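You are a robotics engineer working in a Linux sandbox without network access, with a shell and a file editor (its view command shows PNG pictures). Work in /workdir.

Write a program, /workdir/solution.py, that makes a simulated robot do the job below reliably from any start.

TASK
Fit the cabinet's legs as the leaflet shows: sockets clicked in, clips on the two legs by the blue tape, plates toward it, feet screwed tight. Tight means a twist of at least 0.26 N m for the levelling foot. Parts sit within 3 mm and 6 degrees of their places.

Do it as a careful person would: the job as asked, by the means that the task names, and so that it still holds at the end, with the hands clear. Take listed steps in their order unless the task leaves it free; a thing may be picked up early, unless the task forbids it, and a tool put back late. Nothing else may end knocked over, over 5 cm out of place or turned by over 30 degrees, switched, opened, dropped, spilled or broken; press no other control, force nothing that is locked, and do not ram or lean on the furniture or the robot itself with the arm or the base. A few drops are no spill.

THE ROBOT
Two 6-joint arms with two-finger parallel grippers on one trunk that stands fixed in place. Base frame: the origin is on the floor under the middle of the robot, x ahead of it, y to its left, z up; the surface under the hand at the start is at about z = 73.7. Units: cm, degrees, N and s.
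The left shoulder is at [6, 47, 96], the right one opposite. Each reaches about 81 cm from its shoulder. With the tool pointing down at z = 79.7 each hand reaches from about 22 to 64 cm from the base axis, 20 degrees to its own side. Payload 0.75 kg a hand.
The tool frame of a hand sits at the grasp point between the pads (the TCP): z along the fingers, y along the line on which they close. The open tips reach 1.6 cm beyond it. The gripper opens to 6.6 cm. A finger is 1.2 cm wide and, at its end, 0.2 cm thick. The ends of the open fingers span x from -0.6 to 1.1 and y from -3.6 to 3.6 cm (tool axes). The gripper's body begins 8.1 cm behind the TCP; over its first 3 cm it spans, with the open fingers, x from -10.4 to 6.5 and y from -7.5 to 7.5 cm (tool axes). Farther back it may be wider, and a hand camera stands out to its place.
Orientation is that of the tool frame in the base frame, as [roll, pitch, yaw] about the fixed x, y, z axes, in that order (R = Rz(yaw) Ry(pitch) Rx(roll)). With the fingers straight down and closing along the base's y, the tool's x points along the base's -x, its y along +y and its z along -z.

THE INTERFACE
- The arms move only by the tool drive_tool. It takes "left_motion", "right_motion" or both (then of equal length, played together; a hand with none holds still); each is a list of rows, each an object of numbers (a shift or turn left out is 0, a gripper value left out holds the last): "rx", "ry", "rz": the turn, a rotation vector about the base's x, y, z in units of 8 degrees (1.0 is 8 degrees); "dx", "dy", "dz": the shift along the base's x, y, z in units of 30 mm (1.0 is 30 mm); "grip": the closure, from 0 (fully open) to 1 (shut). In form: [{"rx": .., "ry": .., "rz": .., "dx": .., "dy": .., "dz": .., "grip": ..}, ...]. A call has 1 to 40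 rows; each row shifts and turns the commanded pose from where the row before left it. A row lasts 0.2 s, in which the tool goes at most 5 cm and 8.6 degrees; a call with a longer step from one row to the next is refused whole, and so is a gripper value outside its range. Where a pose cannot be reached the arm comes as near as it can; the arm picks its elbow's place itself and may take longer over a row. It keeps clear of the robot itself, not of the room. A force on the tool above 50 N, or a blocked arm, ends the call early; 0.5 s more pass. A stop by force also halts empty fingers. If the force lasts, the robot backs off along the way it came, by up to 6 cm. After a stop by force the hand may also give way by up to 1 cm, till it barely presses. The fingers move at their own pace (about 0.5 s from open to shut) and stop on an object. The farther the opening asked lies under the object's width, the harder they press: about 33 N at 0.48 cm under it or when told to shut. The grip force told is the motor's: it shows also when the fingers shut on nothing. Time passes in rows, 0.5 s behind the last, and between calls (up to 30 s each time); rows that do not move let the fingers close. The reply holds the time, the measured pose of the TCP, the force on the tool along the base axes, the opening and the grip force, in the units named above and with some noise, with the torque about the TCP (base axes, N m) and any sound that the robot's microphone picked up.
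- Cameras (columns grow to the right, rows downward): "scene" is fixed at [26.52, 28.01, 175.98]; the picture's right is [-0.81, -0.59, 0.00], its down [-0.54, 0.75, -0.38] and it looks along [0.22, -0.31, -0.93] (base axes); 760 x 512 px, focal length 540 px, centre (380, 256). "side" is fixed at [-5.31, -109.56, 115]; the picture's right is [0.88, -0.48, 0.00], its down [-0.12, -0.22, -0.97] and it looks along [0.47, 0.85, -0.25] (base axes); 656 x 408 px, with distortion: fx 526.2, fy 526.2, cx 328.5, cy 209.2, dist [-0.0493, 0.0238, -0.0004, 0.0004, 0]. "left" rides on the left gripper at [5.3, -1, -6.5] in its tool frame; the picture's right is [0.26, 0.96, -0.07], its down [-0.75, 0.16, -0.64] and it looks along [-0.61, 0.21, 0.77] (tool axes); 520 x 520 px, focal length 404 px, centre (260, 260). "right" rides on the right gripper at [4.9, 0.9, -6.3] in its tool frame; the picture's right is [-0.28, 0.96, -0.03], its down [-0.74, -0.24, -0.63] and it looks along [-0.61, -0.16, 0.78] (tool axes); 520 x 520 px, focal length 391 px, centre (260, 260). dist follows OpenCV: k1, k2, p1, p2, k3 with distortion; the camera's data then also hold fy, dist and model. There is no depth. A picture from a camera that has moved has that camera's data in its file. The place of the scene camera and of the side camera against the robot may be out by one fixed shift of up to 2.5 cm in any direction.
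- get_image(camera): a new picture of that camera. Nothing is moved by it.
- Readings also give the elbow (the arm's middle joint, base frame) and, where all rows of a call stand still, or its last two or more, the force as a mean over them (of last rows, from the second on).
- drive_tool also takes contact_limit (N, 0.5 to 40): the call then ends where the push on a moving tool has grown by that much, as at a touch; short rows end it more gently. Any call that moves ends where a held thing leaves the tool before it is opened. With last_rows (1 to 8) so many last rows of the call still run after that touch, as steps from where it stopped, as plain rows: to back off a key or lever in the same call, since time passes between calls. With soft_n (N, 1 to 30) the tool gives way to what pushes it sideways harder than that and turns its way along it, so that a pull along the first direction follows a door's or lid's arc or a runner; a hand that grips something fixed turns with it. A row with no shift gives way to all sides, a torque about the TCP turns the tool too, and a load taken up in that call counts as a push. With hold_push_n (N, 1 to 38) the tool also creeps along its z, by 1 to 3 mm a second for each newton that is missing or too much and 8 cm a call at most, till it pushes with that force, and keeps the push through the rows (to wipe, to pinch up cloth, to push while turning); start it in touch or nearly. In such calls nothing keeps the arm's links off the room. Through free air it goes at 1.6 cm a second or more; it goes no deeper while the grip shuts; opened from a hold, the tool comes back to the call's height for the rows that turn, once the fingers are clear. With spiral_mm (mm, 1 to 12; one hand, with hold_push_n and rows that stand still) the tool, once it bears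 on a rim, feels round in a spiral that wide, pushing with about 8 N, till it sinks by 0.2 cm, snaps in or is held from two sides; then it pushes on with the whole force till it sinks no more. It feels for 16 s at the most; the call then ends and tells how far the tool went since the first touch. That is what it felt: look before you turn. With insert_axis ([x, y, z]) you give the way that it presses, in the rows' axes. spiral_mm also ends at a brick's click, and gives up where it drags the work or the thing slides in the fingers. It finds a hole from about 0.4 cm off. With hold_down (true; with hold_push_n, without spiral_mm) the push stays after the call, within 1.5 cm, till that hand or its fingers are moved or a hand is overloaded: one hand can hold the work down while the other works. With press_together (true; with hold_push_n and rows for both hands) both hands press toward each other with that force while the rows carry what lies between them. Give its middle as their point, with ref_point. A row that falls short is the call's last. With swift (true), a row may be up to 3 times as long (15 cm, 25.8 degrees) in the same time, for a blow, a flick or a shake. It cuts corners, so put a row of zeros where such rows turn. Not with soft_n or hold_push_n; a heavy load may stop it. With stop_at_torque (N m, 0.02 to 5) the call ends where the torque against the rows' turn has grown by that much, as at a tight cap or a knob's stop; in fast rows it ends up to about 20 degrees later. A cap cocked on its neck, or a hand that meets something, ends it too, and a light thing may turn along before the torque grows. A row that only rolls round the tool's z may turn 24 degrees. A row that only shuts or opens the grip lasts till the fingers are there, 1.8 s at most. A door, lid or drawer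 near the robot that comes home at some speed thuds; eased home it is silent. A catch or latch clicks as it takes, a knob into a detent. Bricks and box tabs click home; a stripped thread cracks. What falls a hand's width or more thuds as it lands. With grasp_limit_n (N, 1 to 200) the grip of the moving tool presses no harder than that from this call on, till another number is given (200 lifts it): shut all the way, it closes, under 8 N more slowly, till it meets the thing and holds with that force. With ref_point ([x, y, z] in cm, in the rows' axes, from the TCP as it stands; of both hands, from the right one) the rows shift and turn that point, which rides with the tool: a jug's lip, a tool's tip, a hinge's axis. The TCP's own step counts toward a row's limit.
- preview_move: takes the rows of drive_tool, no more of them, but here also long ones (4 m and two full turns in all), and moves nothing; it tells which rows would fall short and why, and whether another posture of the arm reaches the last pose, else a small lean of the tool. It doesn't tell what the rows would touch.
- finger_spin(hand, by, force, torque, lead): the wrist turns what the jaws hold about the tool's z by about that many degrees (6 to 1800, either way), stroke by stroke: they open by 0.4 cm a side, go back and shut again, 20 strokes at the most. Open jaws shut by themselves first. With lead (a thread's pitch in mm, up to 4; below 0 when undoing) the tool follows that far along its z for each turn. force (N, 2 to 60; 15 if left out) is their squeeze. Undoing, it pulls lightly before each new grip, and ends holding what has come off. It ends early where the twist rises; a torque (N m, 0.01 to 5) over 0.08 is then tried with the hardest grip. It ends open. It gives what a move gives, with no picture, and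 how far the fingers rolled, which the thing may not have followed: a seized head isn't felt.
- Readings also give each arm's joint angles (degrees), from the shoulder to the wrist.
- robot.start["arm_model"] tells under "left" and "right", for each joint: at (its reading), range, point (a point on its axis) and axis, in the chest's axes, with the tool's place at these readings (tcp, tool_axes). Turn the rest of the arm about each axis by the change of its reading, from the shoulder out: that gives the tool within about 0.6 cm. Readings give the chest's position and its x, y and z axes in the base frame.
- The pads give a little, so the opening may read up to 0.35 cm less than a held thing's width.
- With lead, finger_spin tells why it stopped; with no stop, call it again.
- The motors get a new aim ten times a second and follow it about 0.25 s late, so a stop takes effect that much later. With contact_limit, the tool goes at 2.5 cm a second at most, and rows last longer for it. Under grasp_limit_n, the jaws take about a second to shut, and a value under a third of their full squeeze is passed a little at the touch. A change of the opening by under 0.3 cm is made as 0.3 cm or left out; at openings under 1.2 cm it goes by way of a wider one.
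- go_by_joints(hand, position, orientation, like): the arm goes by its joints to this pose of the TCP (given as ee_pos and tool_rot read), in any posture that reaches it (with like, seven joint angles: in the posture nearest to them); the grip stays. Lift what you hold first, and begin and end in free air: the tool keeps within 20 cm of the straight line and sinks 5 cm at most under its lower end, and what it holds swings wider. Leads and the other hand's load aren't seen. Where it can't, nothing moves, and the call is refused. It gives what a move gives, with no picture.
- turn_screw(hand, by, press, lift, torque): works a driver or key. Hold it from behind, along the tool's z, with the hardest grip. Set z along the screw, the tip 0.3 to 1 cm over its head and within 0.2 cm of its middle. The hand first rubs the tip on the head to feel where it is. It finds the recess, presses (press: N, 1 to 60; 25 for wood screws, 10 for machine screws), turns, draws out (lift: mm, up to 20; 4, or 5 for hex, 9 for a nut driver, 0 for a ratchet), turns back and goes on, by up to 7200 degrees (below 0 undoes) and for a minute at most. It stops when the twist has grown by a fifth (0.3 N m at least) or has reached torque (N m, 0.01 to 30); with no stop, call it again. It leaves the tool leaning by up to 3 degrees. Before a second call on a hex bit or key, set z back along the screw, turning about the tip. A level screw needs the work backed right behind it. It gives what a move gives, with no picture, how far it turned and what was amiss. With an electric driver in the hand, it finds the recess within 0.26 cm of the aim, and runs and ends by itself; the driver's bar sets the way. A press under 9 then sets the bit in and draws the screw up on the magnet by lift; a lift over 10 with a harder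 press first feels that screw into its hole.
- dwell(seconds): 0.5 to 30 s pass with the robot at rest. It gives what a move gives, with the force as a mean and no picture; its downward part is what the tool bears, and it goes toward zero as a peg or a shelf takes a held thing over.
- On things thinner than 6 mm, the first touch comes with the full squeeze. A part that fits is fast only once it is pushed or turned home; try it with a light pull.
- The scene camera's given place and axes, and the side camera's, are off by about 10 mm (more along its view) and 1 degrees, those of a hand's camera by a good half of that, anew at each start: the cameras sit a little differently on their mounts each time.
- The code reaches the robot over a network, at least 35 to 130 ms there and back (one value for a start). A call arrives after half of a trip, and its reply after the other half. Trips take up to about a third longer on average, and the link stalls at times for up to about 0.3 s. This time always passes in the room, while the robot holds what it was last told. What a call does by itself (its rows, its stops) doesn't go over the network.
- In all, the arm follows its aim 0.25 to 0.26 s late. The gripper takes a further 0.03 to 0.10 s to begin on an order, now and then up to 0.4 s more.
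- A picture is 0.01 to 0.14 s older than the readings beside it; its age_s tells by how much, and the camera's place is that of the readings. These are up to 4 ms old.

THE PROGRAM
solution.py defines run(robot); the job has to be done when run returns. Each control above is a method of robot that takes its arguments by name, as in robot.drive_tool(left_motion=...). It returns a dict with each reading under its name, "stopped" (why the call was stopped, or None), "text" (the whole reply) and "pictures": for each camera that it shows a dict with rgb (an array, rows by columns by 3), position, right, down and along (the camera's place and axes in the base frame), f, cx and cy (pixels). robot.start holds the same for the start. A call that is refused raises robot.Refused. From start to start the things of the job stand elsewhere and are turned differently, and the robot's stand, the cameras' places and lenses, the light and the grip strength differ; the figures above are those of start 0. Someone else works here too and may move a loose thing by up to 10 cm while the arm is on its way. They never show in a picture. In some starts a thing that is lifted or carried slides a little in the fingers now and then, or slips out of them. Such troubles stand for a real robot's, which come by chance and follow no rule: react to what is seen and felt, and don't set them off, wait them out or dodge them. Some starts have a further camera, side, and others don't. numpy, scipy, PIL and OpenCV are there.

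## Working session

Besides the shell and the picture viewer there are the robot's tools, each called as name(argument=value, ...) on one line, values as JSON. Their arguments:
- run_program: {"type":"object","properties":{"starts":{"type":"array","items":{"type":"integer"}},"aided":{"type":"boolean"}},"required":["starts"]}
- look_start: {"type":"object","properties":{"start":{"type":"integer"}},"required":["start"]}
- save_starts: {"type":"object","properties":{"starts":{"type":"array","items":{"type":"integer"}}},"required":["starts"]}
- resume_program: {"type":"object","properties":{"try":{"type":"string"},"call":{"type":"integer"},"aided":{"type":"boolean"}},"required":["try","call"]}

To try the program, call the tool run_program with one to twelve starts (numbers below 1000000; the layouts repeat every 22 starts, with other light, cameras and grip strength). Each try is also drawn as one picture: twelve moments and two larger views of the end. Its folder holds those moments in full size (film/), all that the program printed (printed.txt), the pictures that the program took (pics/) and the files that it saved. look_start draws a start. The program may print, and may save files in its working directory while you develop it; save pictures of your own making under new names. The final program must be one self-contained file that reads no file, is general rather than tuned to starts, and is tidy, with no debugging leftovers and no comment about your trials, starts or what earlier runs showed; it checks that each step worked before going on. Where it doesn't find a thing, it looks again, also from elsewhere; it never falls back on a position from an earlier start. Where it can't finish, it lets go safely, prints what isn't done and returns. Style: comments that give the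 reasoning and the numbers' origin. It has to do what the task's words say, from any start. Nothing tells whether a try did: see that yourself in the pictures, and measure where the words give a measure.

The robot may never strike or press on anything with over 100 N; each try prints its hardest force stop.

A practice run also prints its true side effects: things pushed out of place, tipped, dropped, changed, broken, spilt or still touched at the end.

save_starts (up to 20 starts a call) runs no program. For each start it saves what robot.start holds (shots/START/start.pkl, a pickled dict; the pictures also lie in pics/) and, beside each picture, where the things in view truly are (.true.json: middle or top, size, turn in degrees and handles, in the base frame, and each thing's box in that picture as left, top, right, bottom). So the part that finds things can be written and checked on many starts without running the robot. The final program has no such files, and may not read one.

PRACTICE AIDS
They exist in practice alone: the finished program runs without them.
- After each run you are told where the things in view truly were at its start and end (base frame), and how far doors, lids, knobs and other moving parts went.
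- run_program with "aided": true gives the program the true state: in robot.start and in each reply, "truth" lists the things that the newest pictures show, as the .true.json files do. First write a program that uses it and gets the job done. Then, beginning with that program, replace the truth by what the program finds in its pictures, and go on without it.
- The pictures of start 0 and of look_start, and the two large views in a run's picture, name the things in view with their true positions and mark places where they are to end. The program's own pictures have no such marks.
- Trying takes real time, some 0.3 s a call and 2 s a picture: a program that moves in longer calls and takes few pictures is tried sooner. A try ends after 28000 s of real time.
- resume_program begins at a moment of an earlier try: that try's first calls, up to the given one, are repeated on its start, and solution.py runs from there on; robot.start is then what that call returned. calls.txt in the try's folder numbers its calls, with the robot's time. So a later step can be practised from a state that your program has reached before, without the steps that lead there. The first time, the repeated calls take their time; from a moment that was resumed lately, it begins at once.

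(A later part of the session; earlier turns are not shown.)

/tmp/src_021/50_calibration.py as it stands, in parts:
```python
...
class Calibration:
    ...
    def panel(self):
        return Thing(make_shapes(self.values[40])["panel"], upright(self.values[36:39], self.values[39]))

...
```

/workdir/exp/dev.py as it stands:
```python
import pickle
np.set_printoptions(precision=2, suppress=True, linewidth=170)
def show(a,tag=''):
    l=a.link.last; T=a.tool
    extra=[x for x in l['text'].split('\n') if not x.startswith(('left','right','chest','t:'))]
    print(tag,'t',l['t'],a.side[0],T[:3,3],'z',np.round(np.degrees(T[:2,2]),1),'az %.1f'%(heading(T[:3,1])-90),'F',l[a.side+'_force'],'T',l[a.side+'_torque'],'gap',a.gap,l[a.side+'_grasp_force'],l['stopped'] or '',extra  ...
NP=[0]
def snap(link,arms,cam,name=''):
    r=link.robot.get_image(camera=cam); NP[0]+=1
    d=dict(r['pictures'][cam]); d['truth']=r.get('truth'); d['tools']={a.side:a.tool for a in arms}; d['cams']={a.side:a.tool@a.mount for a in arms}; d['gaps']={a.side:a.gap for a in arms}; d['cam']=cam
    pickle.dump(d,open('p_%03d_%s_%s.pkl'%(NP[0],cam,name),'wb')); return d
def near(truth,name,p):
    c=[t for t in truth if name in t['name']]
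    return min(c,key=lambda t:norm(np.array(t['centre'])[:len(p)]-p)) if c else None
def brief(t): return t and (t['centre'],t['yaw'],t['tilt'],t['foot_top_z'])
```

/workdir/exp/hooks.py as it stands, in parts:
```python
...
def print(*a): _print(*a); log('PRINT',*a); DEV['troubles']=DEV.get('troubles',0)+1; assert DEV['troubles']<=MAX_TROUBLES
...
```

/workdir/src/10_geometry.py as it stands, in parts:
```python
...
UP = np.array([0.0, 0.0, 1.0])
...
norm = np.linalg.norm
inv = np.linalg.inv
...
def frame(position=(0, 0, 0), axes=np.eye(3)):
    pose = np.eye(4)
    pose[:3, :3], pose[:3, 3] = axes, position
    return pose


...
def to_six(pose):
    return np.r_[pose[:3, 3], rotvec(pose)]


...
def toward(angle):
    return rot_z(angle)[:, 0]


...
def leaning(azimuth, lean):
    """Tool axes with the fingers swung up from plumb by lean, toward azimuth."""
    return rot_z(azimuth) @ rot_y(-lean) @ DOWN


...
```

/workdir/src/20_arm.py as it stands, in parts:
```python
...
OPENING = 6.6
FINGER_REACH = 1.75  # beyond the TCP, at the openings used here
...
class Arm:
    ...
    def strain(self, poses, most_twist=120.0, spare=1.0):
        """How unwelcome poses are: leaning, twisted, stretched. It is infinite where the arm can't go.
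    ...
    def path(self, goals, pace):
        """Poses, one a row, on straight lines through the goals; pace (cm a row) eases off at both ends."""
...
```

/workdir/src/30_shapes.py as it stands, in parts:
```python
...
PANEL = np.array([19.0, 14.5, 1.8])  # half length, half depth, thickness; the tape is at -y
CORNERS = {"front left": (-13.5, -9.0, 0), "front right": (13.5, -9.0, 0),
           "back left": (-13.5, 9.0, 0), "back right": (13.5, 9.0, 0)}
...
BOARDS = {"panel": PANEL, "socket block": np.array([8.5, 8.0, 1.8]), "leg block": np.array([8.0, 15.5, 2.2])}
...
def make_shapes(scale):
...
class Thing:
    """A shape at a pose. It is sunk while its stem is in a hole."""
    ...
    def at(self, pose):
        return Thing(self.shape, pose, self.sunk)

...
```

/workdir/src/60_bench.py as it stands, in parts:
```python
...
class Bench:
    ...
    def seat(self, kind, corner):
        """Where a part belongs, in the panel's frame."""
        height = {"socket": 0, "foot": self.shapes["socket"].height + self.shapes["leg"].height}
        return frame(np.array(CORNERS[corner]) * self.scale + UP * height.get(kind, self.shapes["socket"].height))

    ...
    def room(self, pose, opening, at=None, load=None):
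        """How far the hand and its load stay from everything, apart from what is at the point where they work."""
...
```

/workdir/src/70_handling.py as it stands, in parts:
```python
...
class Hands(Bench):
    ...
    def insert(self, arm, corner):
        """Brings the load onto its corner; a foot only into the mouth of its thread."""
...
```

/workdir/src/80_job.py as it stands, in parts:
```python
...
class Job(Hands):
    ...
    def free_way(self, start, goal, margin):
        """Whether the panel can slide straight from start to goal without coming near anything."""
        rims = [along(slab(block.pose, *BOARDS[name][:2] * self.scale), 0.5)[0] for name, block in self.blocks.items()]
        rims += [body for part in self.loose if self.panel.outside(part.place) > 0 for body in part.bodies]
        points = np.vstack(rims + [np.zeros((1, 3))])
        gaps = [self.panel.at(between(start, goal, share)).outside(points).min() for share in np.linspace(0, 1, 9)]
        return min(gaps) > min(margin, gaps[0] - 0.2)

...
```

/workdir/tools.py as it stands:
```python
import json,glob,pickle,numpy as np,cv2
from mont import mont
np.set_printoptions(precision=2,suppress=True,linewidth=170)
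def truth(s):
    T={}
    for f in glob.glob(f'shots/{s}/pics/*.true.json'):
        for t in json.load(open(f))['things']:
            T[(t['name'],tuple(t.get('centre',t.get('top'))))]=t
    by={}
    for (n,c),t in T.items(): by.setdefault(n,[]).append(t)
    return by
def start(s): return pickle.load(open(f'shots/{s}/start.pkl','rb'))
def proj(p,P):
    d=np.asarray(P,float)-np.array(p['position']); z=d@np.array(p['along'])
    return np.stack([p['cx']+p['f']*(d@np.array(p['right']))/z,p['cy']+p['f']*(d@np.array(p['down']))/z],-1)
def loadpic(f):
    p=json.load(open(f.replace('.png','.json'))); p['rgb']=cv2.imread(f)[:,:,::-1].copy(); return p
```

```bash
cd /workdir && cat src/20_arm.py; cat mkresume.py; cat /tmp/m.py
```

```text
# ---------------------------------------------------------------------------
# The arms
# ---------------------------------------------------------------------------

JOINTS = [0, 1, 3, 4, 5, 6]  # the third of the seven readings is a joint that can't move
OPENING = 6.6
FINGER_REACH = 1.75  # beyond the TCP, at the openings used here
STRAIGHTEST = 24.0  # least bend of the elbow: straighter, the arm no longer follows its rows
STAND_EDGE = 16.3  # the x behind which, by preview_move, a hand at table height would meet the robot's stand
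HAND_CORNERS = np.array([[6.5, 0, -8.1, 1], [4, 7.5, -8.1, 1], [4, -7.5, -8.1, 1], [-10.4, 0, -8.1, 1]]).T
# The servos, measured as command minus reading in slow free moves and in touch:
LINK_WEIGHTS = (7.8, 6.9, 8.8)  # N: upper arm, forearm, hand
SAG = np.array([0, 0.165, 0.17, 0.4, 0.4, 0])  # degrees per N m of that weight
STICTION = np.array([0.28, 0.05, 0.4, 0.15, 0.15, 0.29])  # degrees; see Arm.stiction
STIFFNESS = np.array([0.75, 4.6, 4.0, 1.4, 1.4, 0.18])  # N m per degree


class Link:
    """The robot, its newest readings and the sounds heard."""

    def __init__(self, robot):
        self.robot, self.last, self.heard = robot, robot.start, ""

    def call(self, control, **arguments):
        self.last = getattr(self.robot, control)(**arguments)
        self.heard += " ".join(line for line in self.last["text"].lower().split("\n")
                               if not line.startswith(("left", "right", "chest", "t:")))
        return self.last

    def picture(self, camera):
        return self.robot.get_image(camera=camera)["pictures"][camera]


class Arm:
    """One arm: its kinematics as read and as they truly are, and moves that allow for its soft joints."""

    def __init__(self, link, side):
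        self.link, self.side = link, side
        start = link.robot.start
        model = start["arm_model"][side]
        points = np.array(model["point"]) + np.round(start["chest position"], 1)
        self.shoulder = points[1]
        upper, fore = points[3] - points[1], points[5] - points[3]
        self.lengths = norm(upper), norm(fore), norm(np.subtract(model["tcp"], model["point"][5]))
        self.crook = np.degrees(np.arccos(unit(upper) @ unit(fore))) - model["at"][3]
        self.sense = np.sign(model["axis"][0][2])  # the left arm counts its three rolls backward
        self.limits = np.array(model["range"])[JOINTS]
        self.bracket = inv(self.forward(np.array(model["at"])[JOINTS])) @ camera_pose(start["pictures"][side])
        self.upper_ray = unit(np.array([0, -start["pictures"][side]["cy"], start["pictures"][side]["f"]]))
        # What calibration finds: the joints' zero errors, the arm's true base, the camera's true seat.
        self.zero, self.base, self.mount = np.zeros(6), np.eye(4), self.bracket
        self.command = self.forward(self.q)  # rows are relative, so their sum is kept here
        self.trim = np.zeros(6)  # what the servo model misses; learnt while settling
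        self.drift = np.zeros(6)  # the way in which each joint was last driven
        self.load = None  # the thing in the fingers, with its pose in the tool's frame

    # Kinematics

    def chain(self, q):
        """The tool's pose, and each joint's axis and a point on it."""
        waist = rot_z(self.sense * q[0])
        elbow = self.shoulder + waist @ rot_y(q[1] - self.crook)[:, 2] * self.lengths[0]
        fore = waist @ rot_y(q[1] + q[2]) @ rot_z(self.sense * q[3])
        wrist = elbow + fore[:, 2] * self.lengths[1]
        hand = fore @ rot_y(q[4]) @ rot_z(self.sense * q[5])
        axes = [UP * self.sense, waist[:, 1], waist[:, 1],
                fore[:, 2] * self.sense, fore[:, 1], hand[:, 2] * self.sense]
        points = [self.shoulder, self.shoulder, elbow, wrist, wrist, wrist]
        return frame(wrist + hand[:, 2] * self.lengths[2], hand), np.array(axes), np.array(points)

    def forward(self, q):
        return self.chain(q)[0]

    def span(self, bend):
        upper, fore, _ = self.lengths
        return np.sqrt(upper ** 2 + fore ** 2 + 2 * upper * fore * np.cos(np.radians(bend)))

    def wrist(self, poses):
        """From the shoulder to the wrist, at one true pose of the tool or many."""
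        return poses[..., :3, 3] - poses[..., :3, 2] * self.lengths[2] - carry(self.base, self.shoulder)

    def slack(self, poses):
        """How much farther the arm could stretch."""
        return self.span(STRAIGHTEST) - norm(self.wrist(poses), axis=-1)

    def strain(self, poses, most_twist=120.0, spare=1.0):
        """How unwelcome poses are: leaning, twisted, stretched. It is infinite where the arm can't go.

        Plans keep some spare, so that they stay possible when a closer look shifts them."""
        wrist, fingers, slack = self.wrist(poses), poses[..., :3, 2], self.slack(poses)
        out = np.arctan2(wrist[..., 1], wrist[..., 0])
        drop = np.arccos(unit(wrist)[..., 2]) + np.arccos(np.minimum(norm(wrist, axis=-1) / self.span(0), 1))
        fore = np.stack([np.sin(drop) * np.cos(out), np.sin(drop) * np.sin(out), np.cos(drop)], axis=-1)
        pitch = np.degrees(np.arccos(np.clip((fore * fingers).sum(axis=-1), -1, 1)))
        twist = np.abs(wrap(np.degrees(np.arctan2(poses[..., 1, 1], poses[..., 0, 1]) - out) - 90))
        lean = np.degrees(np.arccos(np.clip(-fingers[..., 2], -1, 1)))
        bent = (pitch > 17 + 5 * spare) & (pitch < 120 - 3 * spare)  # a straight wrist is singular
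        nearest = (poses[..., 0, :] @ HAND_CORNERS).min(axis=-1)
        possible = (slack > 0.1 + 0.5 * spare) & bent & (twist < most_twist) & (nearest > STAND_EDGE + spare)
        return np.where(possible, lean / 12 + (twist / 70) ** 2 + 0.7 * np.maximum(2.5 - slack, 0), np.inf)

    def eased(self, pose):
        """The pose, leaning outward as much more as it takes to reach it."""
        for _ in range(20):
            if self.slack(pose) > 0.3:
                break
            pose = frame(pose[:3, 3], rot(toward(self.outward(pose[:3, 3]) - 90) * 1.5) @ pose[:3, :3])
        return pose

    def joints(self, pose):
        """The readings at which the tool truly has this pose, or comes nearest to it."""
        pose = inv(self.base) @ pose
        upper, fore, hand = self.lengths
        wrist = pose[:3, 3] - pose[:3, 2] * hand - self.shoulder
        span = min(norm(wrist), self.span(STRAIGHTEST - 1))
        bend = np.arccos((span ** 2 - upper ** 2 - fore ** 2) / (2 * upper * fore))
        rise = np.arctan2(norm(wrist[:2]), wrist[2]) - np.arctan2(fore * np.sin(bend), upper + fore * np.cos(bend))
        waist = heading(wrist)
        rest = (rot_z(waist) @ rot_y(np.degrees(rise + bend))).T @ pose[:3, :3]
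        roll, pitch = heading(rest[:, 2]), tilt_of(rest)
        spin = yaw_of((rot_z(roll) @ rot_y(pitch)).T @ rest)
        return np.array([self.sense * waist, np.degrees(rise) + self.crook, np.degrees(bend) - self.crook,
                         self.sense * roll, pitch, self.sense * spin]) - self.zero

    def outward(self, point):
        return heading(point[:2] - self.shoulder[:2])

    def wound(self, pose, axis):
        """How far the hand is turned about a plumb axis, from facing outward."""
        return wrap(heading(pose[:3, 1]) - 90 - self.outward(axis))

    def looking(self, axes, target, distance):
        """The tool pose that shows the target amid the part of the picture that the fingers leave free."""
        eye = self.mount[:3, 3]
        tips, rim = unit(UP * FINGER_REACH - eye), self.mount[:3, :3] @ self.upper_ray
        ray = unit(rim + (tips - rim) * max(0.62, 0.3 / norm(tips - rim)))  # a part spans up to 0.5 radians
        return frame(target - axes @ (eye + ray * distance), axes)

    # Readings

    def reading(self, name):
        return np.array(self.link.last[f"{self.side}_{name}"], float)

    @property
    def q(self):
        """The joints. They are told to 0.1 degree (1 mm at the tool), so the finer pose reading refines them."""
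        q = self.reading("joint angles")[JOINTS]
        pose, axes, points = self.chain(q)
        read = Rotation.from_euler("xyz", self.reading("tool_rot"), degrees=True).as_matrix()
        rates = np.vstack([5 * np.radians(np.cross(axes, pose[:3, 3] - points)).T, axes.T, np.eye(6)])
        gaps = np.r_[5 * (self.reading("ee_pos") - pose[:3, 3]), rotvec(read @ pose[:3, :3].T), np.zeros(6)]
        return q + np.linalg.lstsq(rates, gaps, rcond=None)[0]

    @property
    def tool(self):
        return self.base @ self.forward(self.q + self.zero)

    @property
    def gap(self):
        return float(self.reading("finger_gap"))

    @property
    def twist(self):
        """The clockwise torque on what the fingers hold; about their axis, only the last joint's friction is in it."""
        return float(-self.reading("torque") @ self.tool[:3, 2] / -self.tool[2, 2])

    # The servos

    def weight_torques(self, q):
        pose, axes, points = self.chain(q)
        middles = [(points[1] + points[2]) / 2, (points[2] + points[3]) / 2, 0.55 * points[3] + 0.45 * pose[:3, 3]]
        torques = np.zeros(6)
        for middle, weight, count in zip(middles, LINK_WEIGHTS, (2, 3, 6)):
            torques[:count] -= weight * np.cross(axes, middle - points)[:count, 2] / 100
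        return torques

    def aim(self, q, drift):
        """The joint command that comes to rest at q when driven the ways of drift."""
        torques = self.weight_torques(q)
        stiction = STICTION + [0, 0.095 * abs(torques[1]), 0, 0, 0, 0]  # the shoulder's grows with its load
        return q - SAG * torques + stiction * drift + self.trim

    def lead(self, q, force):
        """How far the command has to lie beyond the joints for the tool to exert this force."""
        pose, axes, points = self.chain(q)
        return np.cross(axes, pose[:3, 3] - points) @ force / 100 / STIFFNESS

    def rows(self, commands, grip=None, swift=False):
        rows = []
        for q in commands:
            first, goal = self.command, self.forward(q)
            turn = norm(rotvec(goal[:3, :3] @ first[:3, :3].T)) / (3 if swift else 1)
            count = int(max(norm(goal[:3, 3] - first[:3, 3]) / 4.9, turn / 8.4)) + 1  # a row's limits
            for i in range(count):
                pose = between(first, goal, (i + 1) / count)
                step = np.r_[(pose[:3, 3] - self.command[:3, 3]) / 3,
                             rotvec(pose[:3, :3] @ self.command[:3, :3].T) / 8]
                rows.append(dict(zip(("dx", "dy", "dz", "rx", "ry", "rz"), step.tolist())))
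                self.command = pose
        if grip is not None:
            rows[0]["grip"] = closure(grip)
        return rows

    def drive(self, rows, **options):
        for first in range(0, len(rows), 40):
            reply = self.link.call("drive_tool", **{f"{self.side}_motion": rows[first:first + 40]}, **options)
            if reply["stopped"]:
                self.command = None
                raise Stopped(f"the {self.side} arm was stopped ({reply['stopped']})")

    def play(self, commands, grip=None, **options):
        self.drive(self.rows(commands, grip, options.get("swift")), **options)

    def track(self, poses, push=0.0, way=-UP):
        """Joint commands along true poses, with a push. Each joint is led by its stiction the way it has to go."""
        commands, last = [], self.q
        for pose in poses:
            q = self.joints(pose)
            moves = np.abs(q - last) > 0.06
            self.drift = np.where(moves, np.sign(q - last), self.drift * 0.6)
            last = np.where(moves, q, last)
            commands.append(self.aim(q, self.drift) + self.lead(q, way * push))
        return commands

    def path(self, goals, pace):
        """Poses, one a row, on straight lines through the goals; pace (cm a row) eases off at both ends."""
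        poses = [self.tool] + list(goals)
        lengths = [max(norm(b[:3, 3] - a[:3, 3]), norm(rotvec(b @ inv(a))) * pace / 7.5, 1e-3)
                   for a, b in zip(poses, poses[1:])]
        marks = np.r_[0, np.cumsum(lengths)]
        count = int(marks[-1] / pace) + 3
        steps = np.minimum(np.minimum(np.arange(count) + 1, (count - np.arange(count)) ** 1.5 / 2.5), 2)
        places = np.interp(np.cumsum(steps) / steps.sum() * marks[-1], marks, np.arange(len(poses)))
        legs = np.minimum(places.astype(int), len(goals) - 1)
        return [between(poses[i], poses[i + 1], place - i) for i, place in zip(legs, places)]

    def sweep(self, a, b):
        """Poses on the line from a to b, turning as the joints would, so never through the wrist's stop."""
        first, last = self.joints(a), self.joints(b)
        return [self.eased(frame(between(a, b, share)[:3, 3],
                                 (self.base @ self.forward(first + (last - first) * share + self.zero))[:3, :3]))
                for share in np.linspace(0, 1, 7)]

    # Moves

    def move(self, *goals, pace=3.5, grip=None, **options):
        self.play(self.track(self.path(goals, pace)), grip, **options)
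        gap = to_six(inv(self.forward(self.q)) @ self.command)
        if norm(gap[:3]) > 9 or norm(gap[3:]) > 20:  # twice what sag and stiction open up
            self.command = None
            raise Trouble(f"the {self.side} arm didn't follow")

    def settle(self, goal, within=0.06, point=(0, 0, 0), tries=8):
        """Works the tool's point to within that many cm of its goal, sideways, and tells whether it got there.

        Only in free air."""
        target = self.joints(goal)
        for attempt in range(tries + 1):
            tool, miss = self.tool, target - self.q
            off = carry(goal, point) - carry(tool, point)
            self.trim = np.clip(self.trim + 0.6 * np.clip(miss, -1, 1) * np.abs(self.drift), -1.2, 1.2)
            near = max(norm(off[:2]), abs(off[2]) / 2.5, norm(rotvec(goal @ inv(tool))) / 10) < within
            if near or attempt == tries:
                return near
            self.drift = np.sign(miss) * (np.abs(miss) > np.array([0.5, 1.5, 1.0, 1.7, 1.7, 4.0]) * within)
            self.play([self.aim(target, self.drift)])

    def jump(self, goal):
        """Goes to a true pose by an absolute order, after which the command is known exactly."""
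        pose = self.forward(self.aim(self.joints(goal), 0))
        angles = Rotation.from_matrix(pose[:3, :3]).as_euler("xyz", degrees=True)
        self.link.call("go_by_joints", hand=self.side, position=pose[:3, 3].tolist(), orientation=angles.tolist(),
                       like=np.insert(self.joints(goal), 2, 0).tolist())
        self.command = pose

    def push(self, pose, force):
        """Bears straight down with that many newtons, where the tool is at or near the pose."""
        q = self.joints(pose)
        self.drift = np.clip(self.lead(q, -UP * force) / 0.3, -1, 1)
        self.play([self.aim(q, self.drift) + self.lead(q, -UP * force)] * 2)

    def relax(self):
        """Takes the force off whatever the tool touches, so that nothing springs when the fingers open."""
        self.drift = np.zeros(6)
        self.play([self.aim(self.q, 0)] * 2)

        self.drive([{"grip": closure(opening)}, {"dx": 0.0}])

    def back_off(self):
        """Rises 3 cm by plain rows, then makes the command known again; a stopped call leaves it unknown."""
        self.drive([{"dz": 0.2}] * 5)
        self.trim = np.zeros(6)
        self.jump(self.eased(self.tool))


def closure(opening):
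    return float(np.clip(1 - opening / OPENING, 0, 1))


def camera_pose(picture):
    axes = np.array([picture["right"], picture["down"], picture["along"]], float).T
    return frame(picture["position"], Rotation.from_matrix(axes).as_matrix())



"""mkresume.py RUN CALL [main.py]: builds solution.py to go on from that call. Uses s_CALL.pkl if there, else log + last picture."""
import sys,glob,pickle,base64,re,os,subprocess,numpy as np
run,call=sys.argv[1],int(sys.argv[2]); D=glob.glob(f'runs/{run}*')[0]; start=int(re.search(r'start(\d+)',D)[1])
if os.path.exists(f'{D}/s_{call}.pkl'): st=pickle.load(open(f'{D}/s_{call}.pkl','rb'))
else:
    L=open(D+'/log.txt').read().split('\n'); L=[l for l in L if (m:=re.match(r' *\d+ #(\d+) c(\d+)',l)) and int(m[2])<=call]
    n=int(re.match(r' *\d+ #(\d+)',L[-1])[1]); d=pickle.load(open(D+'/p_%03d.pkl'%n,'rb'))
    S=sorted(glob.glob(D+'/s_*.pkl'))
    if S: st=pickle.load(open(S[-1],'rb'))
    else:
        s=pickle.load(open(f'shots/{start}/start.pkl','rb'))
        for p in s['pictures'].values(): p['rgb']=p['rgb'].shape
        v=np.array([float(x) for x in re.search(r'calibrated \[(.*?)\]','\n'.join(L))[1].split()]); e=re.search(r'survey (\S+) (\S+)','\n'.join(L))
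        st=dict(start=s,values=v,edge=(float(e[1]),float(e[2])))
    st.update(things=d['things'],scale=d['scale'],done=None)
    if 'scene_pose' not in st:
        st['scene_pose']=[p['pose'] for k in range(n,0,-1) for p in [pickle.load(open(D+'/p_%03d.pkl'%k,'rb'))] if p['cam']=='scene'][0]
open('/tmp/res.py','w').write(f'STATE=pickle.loads(__import__("base64").b64decode({base64.b64encode(pickle.dumps(st))!r}))\n'+(open(sys.argv[3]).read() if len(sys.argv)>3 else ''))
subprocess.run(['./build.sh','dev','/tmp/res.py'])
import sys; sys.path.insert(0,'/workdir')
from t13 import *
for s in range(22):
    t0=time.time(); j=layout(s); H=j.home; g=j.near_pose(); j.loose=[]; j.note_panel(g)
    for k,c in PLAN: j.fitted[c][k]=Thing(j.shapes[k],j.seat(k,c))
    j.survey=lambda:0; O=[]
    class Done(Exception): pass
    def lg(*a):
        if a[0]=='  shove': O.append('%d:%.0f%s%s'%(a[1],a[2],a[3][0],a[4])); raise Done
    dev.log=lg; sh=j.shove
    def shove(a,l):
        try: sh(a,l)
        except Done: j.note_panel(j.panel.pose@frame(toward(a)*l))
    j.shove=shove
    try: j.put_back()
    except Trouble as e: O.append(str(e))
    for c in FRONT:
        try: O.append('clip lean %.0f'%(180-tilt_of(j.second_grasp(j.arm_for(c),"clip",c)[1])))
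        except Trouble as e: O.append(str(e))
    print('%2d'%s,'%.1f'%j.stretch(g),to_six(inv(H)@j.panel.pose)[[0,1,5]].round(),*O,'%.0fs'%(time.time()-t0))
    if any('edge' in o for o in O):
        R=inv(j.panel.pose); print('     near',to_six(inv(g)@H)[[0,1]].round(1),'in',j.inside_edge(j.panel.pose[None],slab(np.eye(4),*PANEL[:2]*j.scale)),{n:round(j.panel.outside(along(slab(b.pose,*BOARDS[n][:2]*j.scale),.5)[0]).min(),1) for n,b in j.blocks.items()},j.panel.place)
```

```bash
cd /workdir && cat exp/hooks.py | cut -c1-260; cat t13.py; cat dev.py; ls runs/023_start129/s_* | tail -30 | tr '\n' ' '
```

```text
import pickle, time
np.set_printoptions(precision=2, suppress=True, linewidth=400)
DEV = dict(n=0, truth=None, link=None, view=None, t0=time.time())
KIND={'leg socket':'socket','cabinet leg':'leg','kick board clip':'clip','levelling foot':'foot','cabinet floor panel':'panel','leg block':'leg block','socket block':'socket block'}
def fmt(x):
    if isinstance(x, Fit):
        if DEV['view'] is not None and hasattr(x,'debug'): DEV['fits'].append(x.debug)
        return 'sup %.2f/%d' % (x.support, x.count)
    if isinstance(x, Arm):
        T=x.tool; DEV['tool']=T
        return '%s%s az %.0f ln %.0f sl %.1f Fz %.0f Tz %.2f gap %.2f' % (x.side[0], fmt(T[:3,3]), wrap(heading(T[:3,1])-90), 180-tilt_of(T), x.slack(T), x.reading('force')[2], x.reading('torque')[2], x.gap)
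    if isinstance(x, Thing):
        s='%s%s y%.0f t%.1f' % (x.kind, fmt(x.place), yaw_of(x.pose), tilt_of(x.pose))
        c=[t for t in DEV['truth'] or [] if KIND.get(t['name'])==x.kind]
        if c:
            mid=carry(x.pose,[0,-.42*x.shape.scale*(x.kind=='clip'),(x.shape.height-x.shape.stem)/2-(BOARDS[x.kind][2]/2*x.shape.scale if x.kind in BOARDS else 0)])
            t=min(c,key=lambda t:norm(t['centre']-mid)); s+=' (err%s y%.0f T%d)'%(fmt(mid-t['centre']),wrap(yaw_of(x.pose)-t['yaw'],x.shape.period or 1),t['tilt'])
        return s
    if isinstance(x, np.ndarray):
        if x.shape==(4,4): return 'off'+fmt(DEV['tool'][:3,3]-x[:3,3])+' goal az %.0f ln %.0f'%(wrap(heading(x[:3,1])-90),180-tilt_of(x))
        return '['+' '.join('%.2f'%v for v in x.ravel())+']'
    if isinstance(x, float): return '%.2f'%x
    return str(x)
LOG=open('log.txt','w')
def log(*a):
    LOG.write('%4.0f #%d c%d %s\n'%(DEV['link'].last['t'] if DEV['link'] else 0, DEV['n'], DEV.get('calls',0), ' '.join(fmt(x) for x in a))); LOG.flush()
def _flush():
    v=DEV['view']
    if v is not None: pickle.dump(dict(v,fits=DEV['fits']),open('p_%03d.pkl'%DEV['n'],'wb'))
def _picture(self, camera):
    _flush()
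    r=self.robot.get_image(camera=camera); DEV['n']+=1; DEV['calls']=DEV.get('calls',0)+1; DEV['truth']=r.get('truth'); p=r['pictures'][camera]; job=DEV['job']
    d=dict(p); d['rgb']=cv2.imencode('.png',p['rgb'])[1]; a={a.side:a for a in job.arms}.get(camera)
    d.update(cam=camera,truth=DEV['truth'],pose=a.tool@a.mount if a else job.scene_pose,tool=a and a.tool,gap=a and a.gap,load=a and a.load and (a.load.kind,a.load.pose),scale=job.panel and job.scale,
             things=job.panel and [(t.kind,t.pose,t.sunk) for t in job.boards+job.parts()])
    DEV['view']=d; DEV['fits']=[]
    return p
Link.picture=_picture
_call=Link.call
def _call2(self,control,**k):
    DEV['calls']=DEV.get('calls',0)+1; r=_call(self,control,**k)
    ex=[x for x in r['text'].split('\n') if not x.startswith(('left','right','chest','t:')) and 'snap' not in x and 'torque grew' not in x]
    if ex: log('  !!',ex)
    return r
Link.call=_call2
_init=Job.__init__
STATE=None
class _Proxy:
    def __init__(s,robot):
        s._r=robot; first=dict(STATE['start']); first['pictures']={k:dict(p,rgb=np.zeros(p['rgb'],np.uint8)) for k,p in first['pictures'].items()}; s.start=first
    def __getattr__(s,k): return getattr(s._r,k)
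def _init2(self,robot):
    _init(self,_Proxy(robot) if STATE else robot); DEV['job']=self; DEV['link']=self.link
    if not STATE: return
    self.link.call('dwell',seconds=.5); self.shapes=make_shapes(STATE['scale']); self.scene_pose=STATE['scene_pose']
    if 'values' in STATE:
        v=STATE['values']; Calibration(self.arms,np.eye(4),1).misses(v); self.home=upright(v[36:39],v[39]); x,y=STATE['edge']; self.edge=upright(toward(y)*x/toward(y)[0]+UP*(v[38]-1.8*v[40]),y)
    else:
        self.home,self.edge=STATE['home'],STATE['edge']
        for a,s in zip(self.arms,STATE['arms']): a.zero,a.base,a.mount,a.trim=s
    for kind,pose,sunk in STATE['things']:
        t=Thing(self.shapes[kind],pose,sunk)
        if kind=='panel': self.panel=t
        elif kind in BOARDS: self.blocks[kind]=t
        else:
            local=inv(self.panel.pose)@pose; c=[c for c in CORNERS if norm((local-self.seat(kind,c))[:2,3])<1.5]
            if c: self.fitted[c[0]][kind]=t.at(local)
            else: self.loose.append(t)
    self.done=STATE.get('done') or {(k,c) for c in CORNERS for k in self.fitted[c]}
    for a in self.arms: a.jump(a.tool)
    if Job.work is _work0: self.work=self.assemble
_work0=Job.work
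_attempt=Job.attempt
def _attempt2(self,*a,**k):
    if self.edge is not None:
        s=dict(self.link.robot.start); s.pop('truth',0); s['pictures']={k:dict(p,rgb=np.shape(p['rgb'])) for k,p in s['pictures'].items()}
        pickle.dump(dict(start=s,scale=self.scale,scene_pose=self.scene_pose,done=self.done,home=getattr(self,'home',None),edge=self.edge,arms=[(a.zero,a.base,a.mount,a.trim) for a in self.arms],
          things=[(t.kind,t.pose,t.sunk) for t in self.boards+self.parts()]),open('s_%d.pkl'%DEV.get('calls',0),'wb'))
    return _attempt(self,*a,**k)
Job.attempt=_attempt2
Job.__init__=_init2
_print=print
def print(*a): _print(*a); log('PRINT',*a); DEV['troubles']=DEV.get('troubles',0)+1; assert DEV['troubles']<=MAX_TROUBLES
MAX_TROUBLES=5
_run=run
def run(robot):
    try: _run(robot)
    except AssertionError: pass
    except Exception:
        import traceback; log(traceback.format_exc()); _print('CRASH')
    finally: _flush(); log('real',time.time()-DEV['t0'],'cpu',time.process_time())
"""layouts as Job objects, from truth"""
from t5 import *
import types,dev
def layout(s):
    f=f'/tmp/lay{s}.pkl'
    if not os.path.exists(f):
        v,S,P,T,sc=scene(s); allp=[Thing(S[KIND[k]],true_pose(t,S)) for k in KIND if k!='cabinet floor panel' for t in T.get(k,[])]; B=[]
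        for n in ('socket block','leg block'):
            B.append(find_block(v,Thing(S[n],frame(UP*(P[2,3]-1.8*sc+BOARDS[n][2]*sc))),[p for p in allp if HOMES.get(p.kind)==n],allp))
        pickle.dump((sc,P,table_edge(v,P[2,3]-1.8*sc,Thing(S['panel'],P)),[(t.kind,t.pose) for t in allp+B]),open(f,'wb'))
    sc,P,E,L=pickle.load(open(f,'rb')); j=Job(types.SimpleNamespace(start=start(s))); S=j.shapes=make_shapes(sc); j.panel=Thing(S['panel'],P); j.edge=E; j.home=P
    j.blocks={k:Thing(S[k],p) for k,p in L if k in BOARDS}; j.loose=[Thing(S[k],p,k!='clip') for k,p in L if k not in BOARDS]
    return j
if __name__=='__main__':
  for s in range(22):
    j=layout(s); H=j.home; poses=j.poses_nearby(); rel=inv(poses)@H; base=np.maximum(j.stretch(poses),PLUMB_REACH-1)+.05*j.effort(poses,H)
    turn=np.degrees(np.arctan2(rel[:,1,0],rel[:,0,0])); o=[]
    for ok in (True,(abs(turn)<26),(abs(turn)<26)&(abs(rel[:,0,3])<3.5)):
        c=np.where(ok,base,np.inf); g=next(poses[i] for i in np.argsort(c) if j.free_way(poses[i])); r=inv(g)@H
        o.append('%.1f d(%5.1f %4.1f %3.0f) oh %4.1f'%(j.stretch(g),r[0,3],r[1,3],yaw_of(r),-carry(inv(j.edge),slab(g,*PANEL[:2]*j.scale))[:,0].min()))
    print('%2d'%s,H[:2,3].round(),'%4.0f'%yaw_of(H),'in %4.1f'%carry(inv(j.edge),slab(H,*PANEL[:2]*j.scale))[:,0].min(),' | '.join(o))
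import glob,pickle,sys,time,os
from tools import start,truth,mont
exec(''.join(open(f).read() for f in sorted(glob.glob('/workdir/src/*.py'))))
def log(*a): pass
np.set_printoptions(precision=2,suppress=True,linewidth=170)
KIND={'leg socket':'socket','cabinet leg':'leg','kick board clip':'clip','levelling foot':'foot','cabinet floor panel':'panel'}
def true_pose(t,shapes):
    sh=shapes[KIND[t['name']]]; c=np.array(t['centre'],float); sc=shapes['leg'].waist/3.2
    if sh.name=='panel': return upright(c+UP*.9*sc,t['yaw'])
    c[2]-=(sh.height-sh.stem)/2
    if sh.name=='clip': c+=rot_z(t['yaw'])@[0,.45*sc,0]
    return upright(c,t['yaw'])
def draw(view,fits,text='',k=1):
    im=view.rgb[:,:,::-1].astype(np.uint8).copy(); im=(255*(im/255.)**.7).astype(np.uint8)
    m=view.mask(view.cover).astype(np.uint8); cs,_=cv2.findContours(1-m,cv2.RETR_LIST,cv2.CHAIN_APPROX_SIMPLE); cv2.drawContours(im,cs,-1,(255,255,0),1)
    im=cv2.resize(im,None,fx=k,fy=k,interpolation=cv2.INTER_CUBIC)
    for f in fits:
        if hasattr(f,'debug'):
            px,n,off,found,miss,_=f.debug
            for p,ok,ms in zip(px,found,miss): cv2.circle(im,tuple(np.round(((p+.5)*k-.5)*16).astype(int).tolist()),18,(0,255,0) if ok and abs(ms)<1.3 else (0,160,255) if ok else (0,0,255),-1,cv2.LINE_AA,4)
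    cv2.putText(im,text,(3,20),0,.6,(0,0,255),2); return im
runs/023_start129/s_144.pkl runs/023_start129/s_172.pkl runs/023_start129/s_197.pkl runs/023_start129/s_242.pkl runs/023_start129/s_268.pkl runs/023_start129/s_290.pkl runs/023_start129/s_337.pkl runs/023_start129/s_390.pkl runs/023_start129/s_424.pkl runs/023_start129/s_48.pkl runs/023_start129/s_485.pkl runs/023_start129/s_565.pkl runs/023_start129/s_632.pkl runs/023_start129/s_739.pkl runs/023_start129/s_74.pkl runs/023_start129/s_828.pkl runs/023_start129/s_850.pkl runs/023_start129/s_852.pkl runs/023_start129/s_855.pkl 
```

```bash
cd /workdir && cat > t16.py <<'EOF'
"""state(run,call): a Job from a saved s_CALL.pkl, offline"""
from dev import *
import types,dev
def state(run,call):
    S=pickle.load(open(glob.glob(f'/workdir/runs/{run}*')[0]+f'/s_{call}.pkl','rb'))
    first=dict(S['start']); first['pictures']={k:dict(p,rgb=np.zeros(p['rgb'],np.uint8)) for k,p in first['pictures'].items()}
    j=Job(types.SimpleNamespace(start=first)); j.shapes=make_shapes(S['scale']); j.scene_pose=S['scene_pose']; j.home,j.edge=S['home'],S['edge']
    for a,s in zip(j.arms,S['arms']): a.zero,a.base,a.mount,a.trim=s
    for kind,pose,sunk in S['things']:
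        t=Thing(j.shapes[kind],pose,sunk)
        if kind=='panel': j.panel=t
        elif kind in BOARDS: j.blocks[kind]=t
        else:
            local=inv(j.panel.pose)@pose; c=[c for c in CORNERS if norm((local-j.seat(kind,c))[:2,3])<1.5]
            if c: j.fitted[c[0]][kind]=t.at(local)
            else: j.loose.append(t)
    j.done=S['done']; return j
EOF
cat > /tmp/a.py <<'EOF'
import sys; sys.path.insert(0,'/workdir')
from t16 import *
for run,call in (('023_start129',852),('023_start122',None),('023_start130',None)):
    call=sorted(int(f.split('_')[-1][:-4]) for f in glob.glob(f'runs/{run}/s_*.pkl'))[-2]
    j=state(run,call); print(run,call,to_six(inv(j.panel.pose)@j.home), j.panel.place)
    for azimuth in (180,):
      lengths=np.arange(0,24,.5)
      poses = np.array([j.panel.pose @ frame(toward(azimuth) * length) for length in lengths]); costs = norm((poses - j.home)[:, :3, 3], axis=1)
      length = next(lengths[i] for i in np.argsort(costs) if j.free_way(poses[0], poses[i], 0.5)); print('len',length)
      ahead, size = toward(azimuth), PANEL * j.scale
      edge = -ahead * (np.abs(ahead) @ size + 0.6) - UP * (size[2] - 0.3)
      def way(panel, first_lean, last_lean):
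            return np.array([panel @ frame(edge + ahead * go, leaning(azimuth, lean)) @ frame(-UP * FINGER_REACH) for go, lean in np.linspace((-0.8, first_lean), (length, last_lean), 6)])
      for lean in range(-20,41,10):
        P=way(j.panel.pose,lean,lean); print(lean,[ '%.1f'%a.strain(P).max() for a in j.arms], '%.2f'%j.room(P[0],OPENING,j.panel.place-5*UP))
EOF
python3 /tmp/a.py; grep -n "PANEL =\|BOARDS =\|CORNERS =" -A2 src/*.py
```

```text
023_start129 852 [-9.69 10.91  0.    0.    0.   -5.62] [42.06  2.79 75.74]
len 9.5
-20 ['inf', 'inf'] -0.05
-10 ['inf', '1.3'] 0.50
0 ['inf', '0.5'] 0.64
10 ['inf', '1.4'] 0.36
20 ['inf', '2.3'] 0.12
30 ['inf', '3.3'] -0.15
40 ['inf', '4.2'] -0.78
023_start122 843 [-5.19 -0.72  0.    0.    0.    3.16] [52.29  1.9  74.92]
len 5.0
-20 ['inf', 'inf'] -0.44
-10 ['inf', 'inf'] 0.04
0 ['inf', '0.9'] 0.80
10 ['inf', '1.5'] 0.52
20 ['inf', '2.4'] 0.26
30 ['inf', '3.3'] -0.11
40 ['inf', '4.3'] -0.74
023_start130 966 [-12.1   -0.08   0.     0.     0.   -16.21] [51.55 -5.4  75.19]
len 12.0
-20 ['inf', 'inf'] -0.46
-10 ['inf', 'inf'] 0.01
0 ['inf', '0.3'] 0.86
10 ['inf', '1.2'] 0.57
20 ['inf', '2.1'] 0.32
30 ['inf', '3.0'] 0.11
40 ['inf', '3.9'] -0.30
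src/20_arm.py:10:HAND_CORNERS = np.array([[6.5, 0, -8.1, 1], [4, 7.5, -8.1, 1], [4, -7.5, -8.1, 1], [-10.4, 0, -8.1, 1]]).T
src/20_arm.py-11-# The servos, measured as command minus reading in slow free moves and in touch:
src/20_arm.py-12-LINK_WEIGHTS = (7.8, 6.9, 8.8)  # N: upper arm, forearm, hand
--
src/30_shapes.py:62:PANEL = np.array([19.0, 14.5, 1.8])  # half length, half depth, thickness; the tape is at -y
src/30_shapes.py:63:CORNERS = {"front left": (-13.5, -9.0, 0), "front right": (13.5, -9.0, 0),
src/30_shapes.py-64-           "back left": (-13.5, 9.0, 0), "back right": (13.5, 9.0, 0)}
src/30_shapes.py-65-PEG_OFFSET = 1.6
--
src/30_shapes.py:68:BOARDS = {"panel": PANEL, "socket block": np.array([8.5, 8.0, 1.8]), "leg block": np.array([8.0, 15.5, 2.2])}
src/30_shapes.py-69-HOMES = {"socket": "socket block", "leg": "leg block", "foot": "leg block"}  # the pegs lie along their block's x
src/30_shapes.py-70-
```

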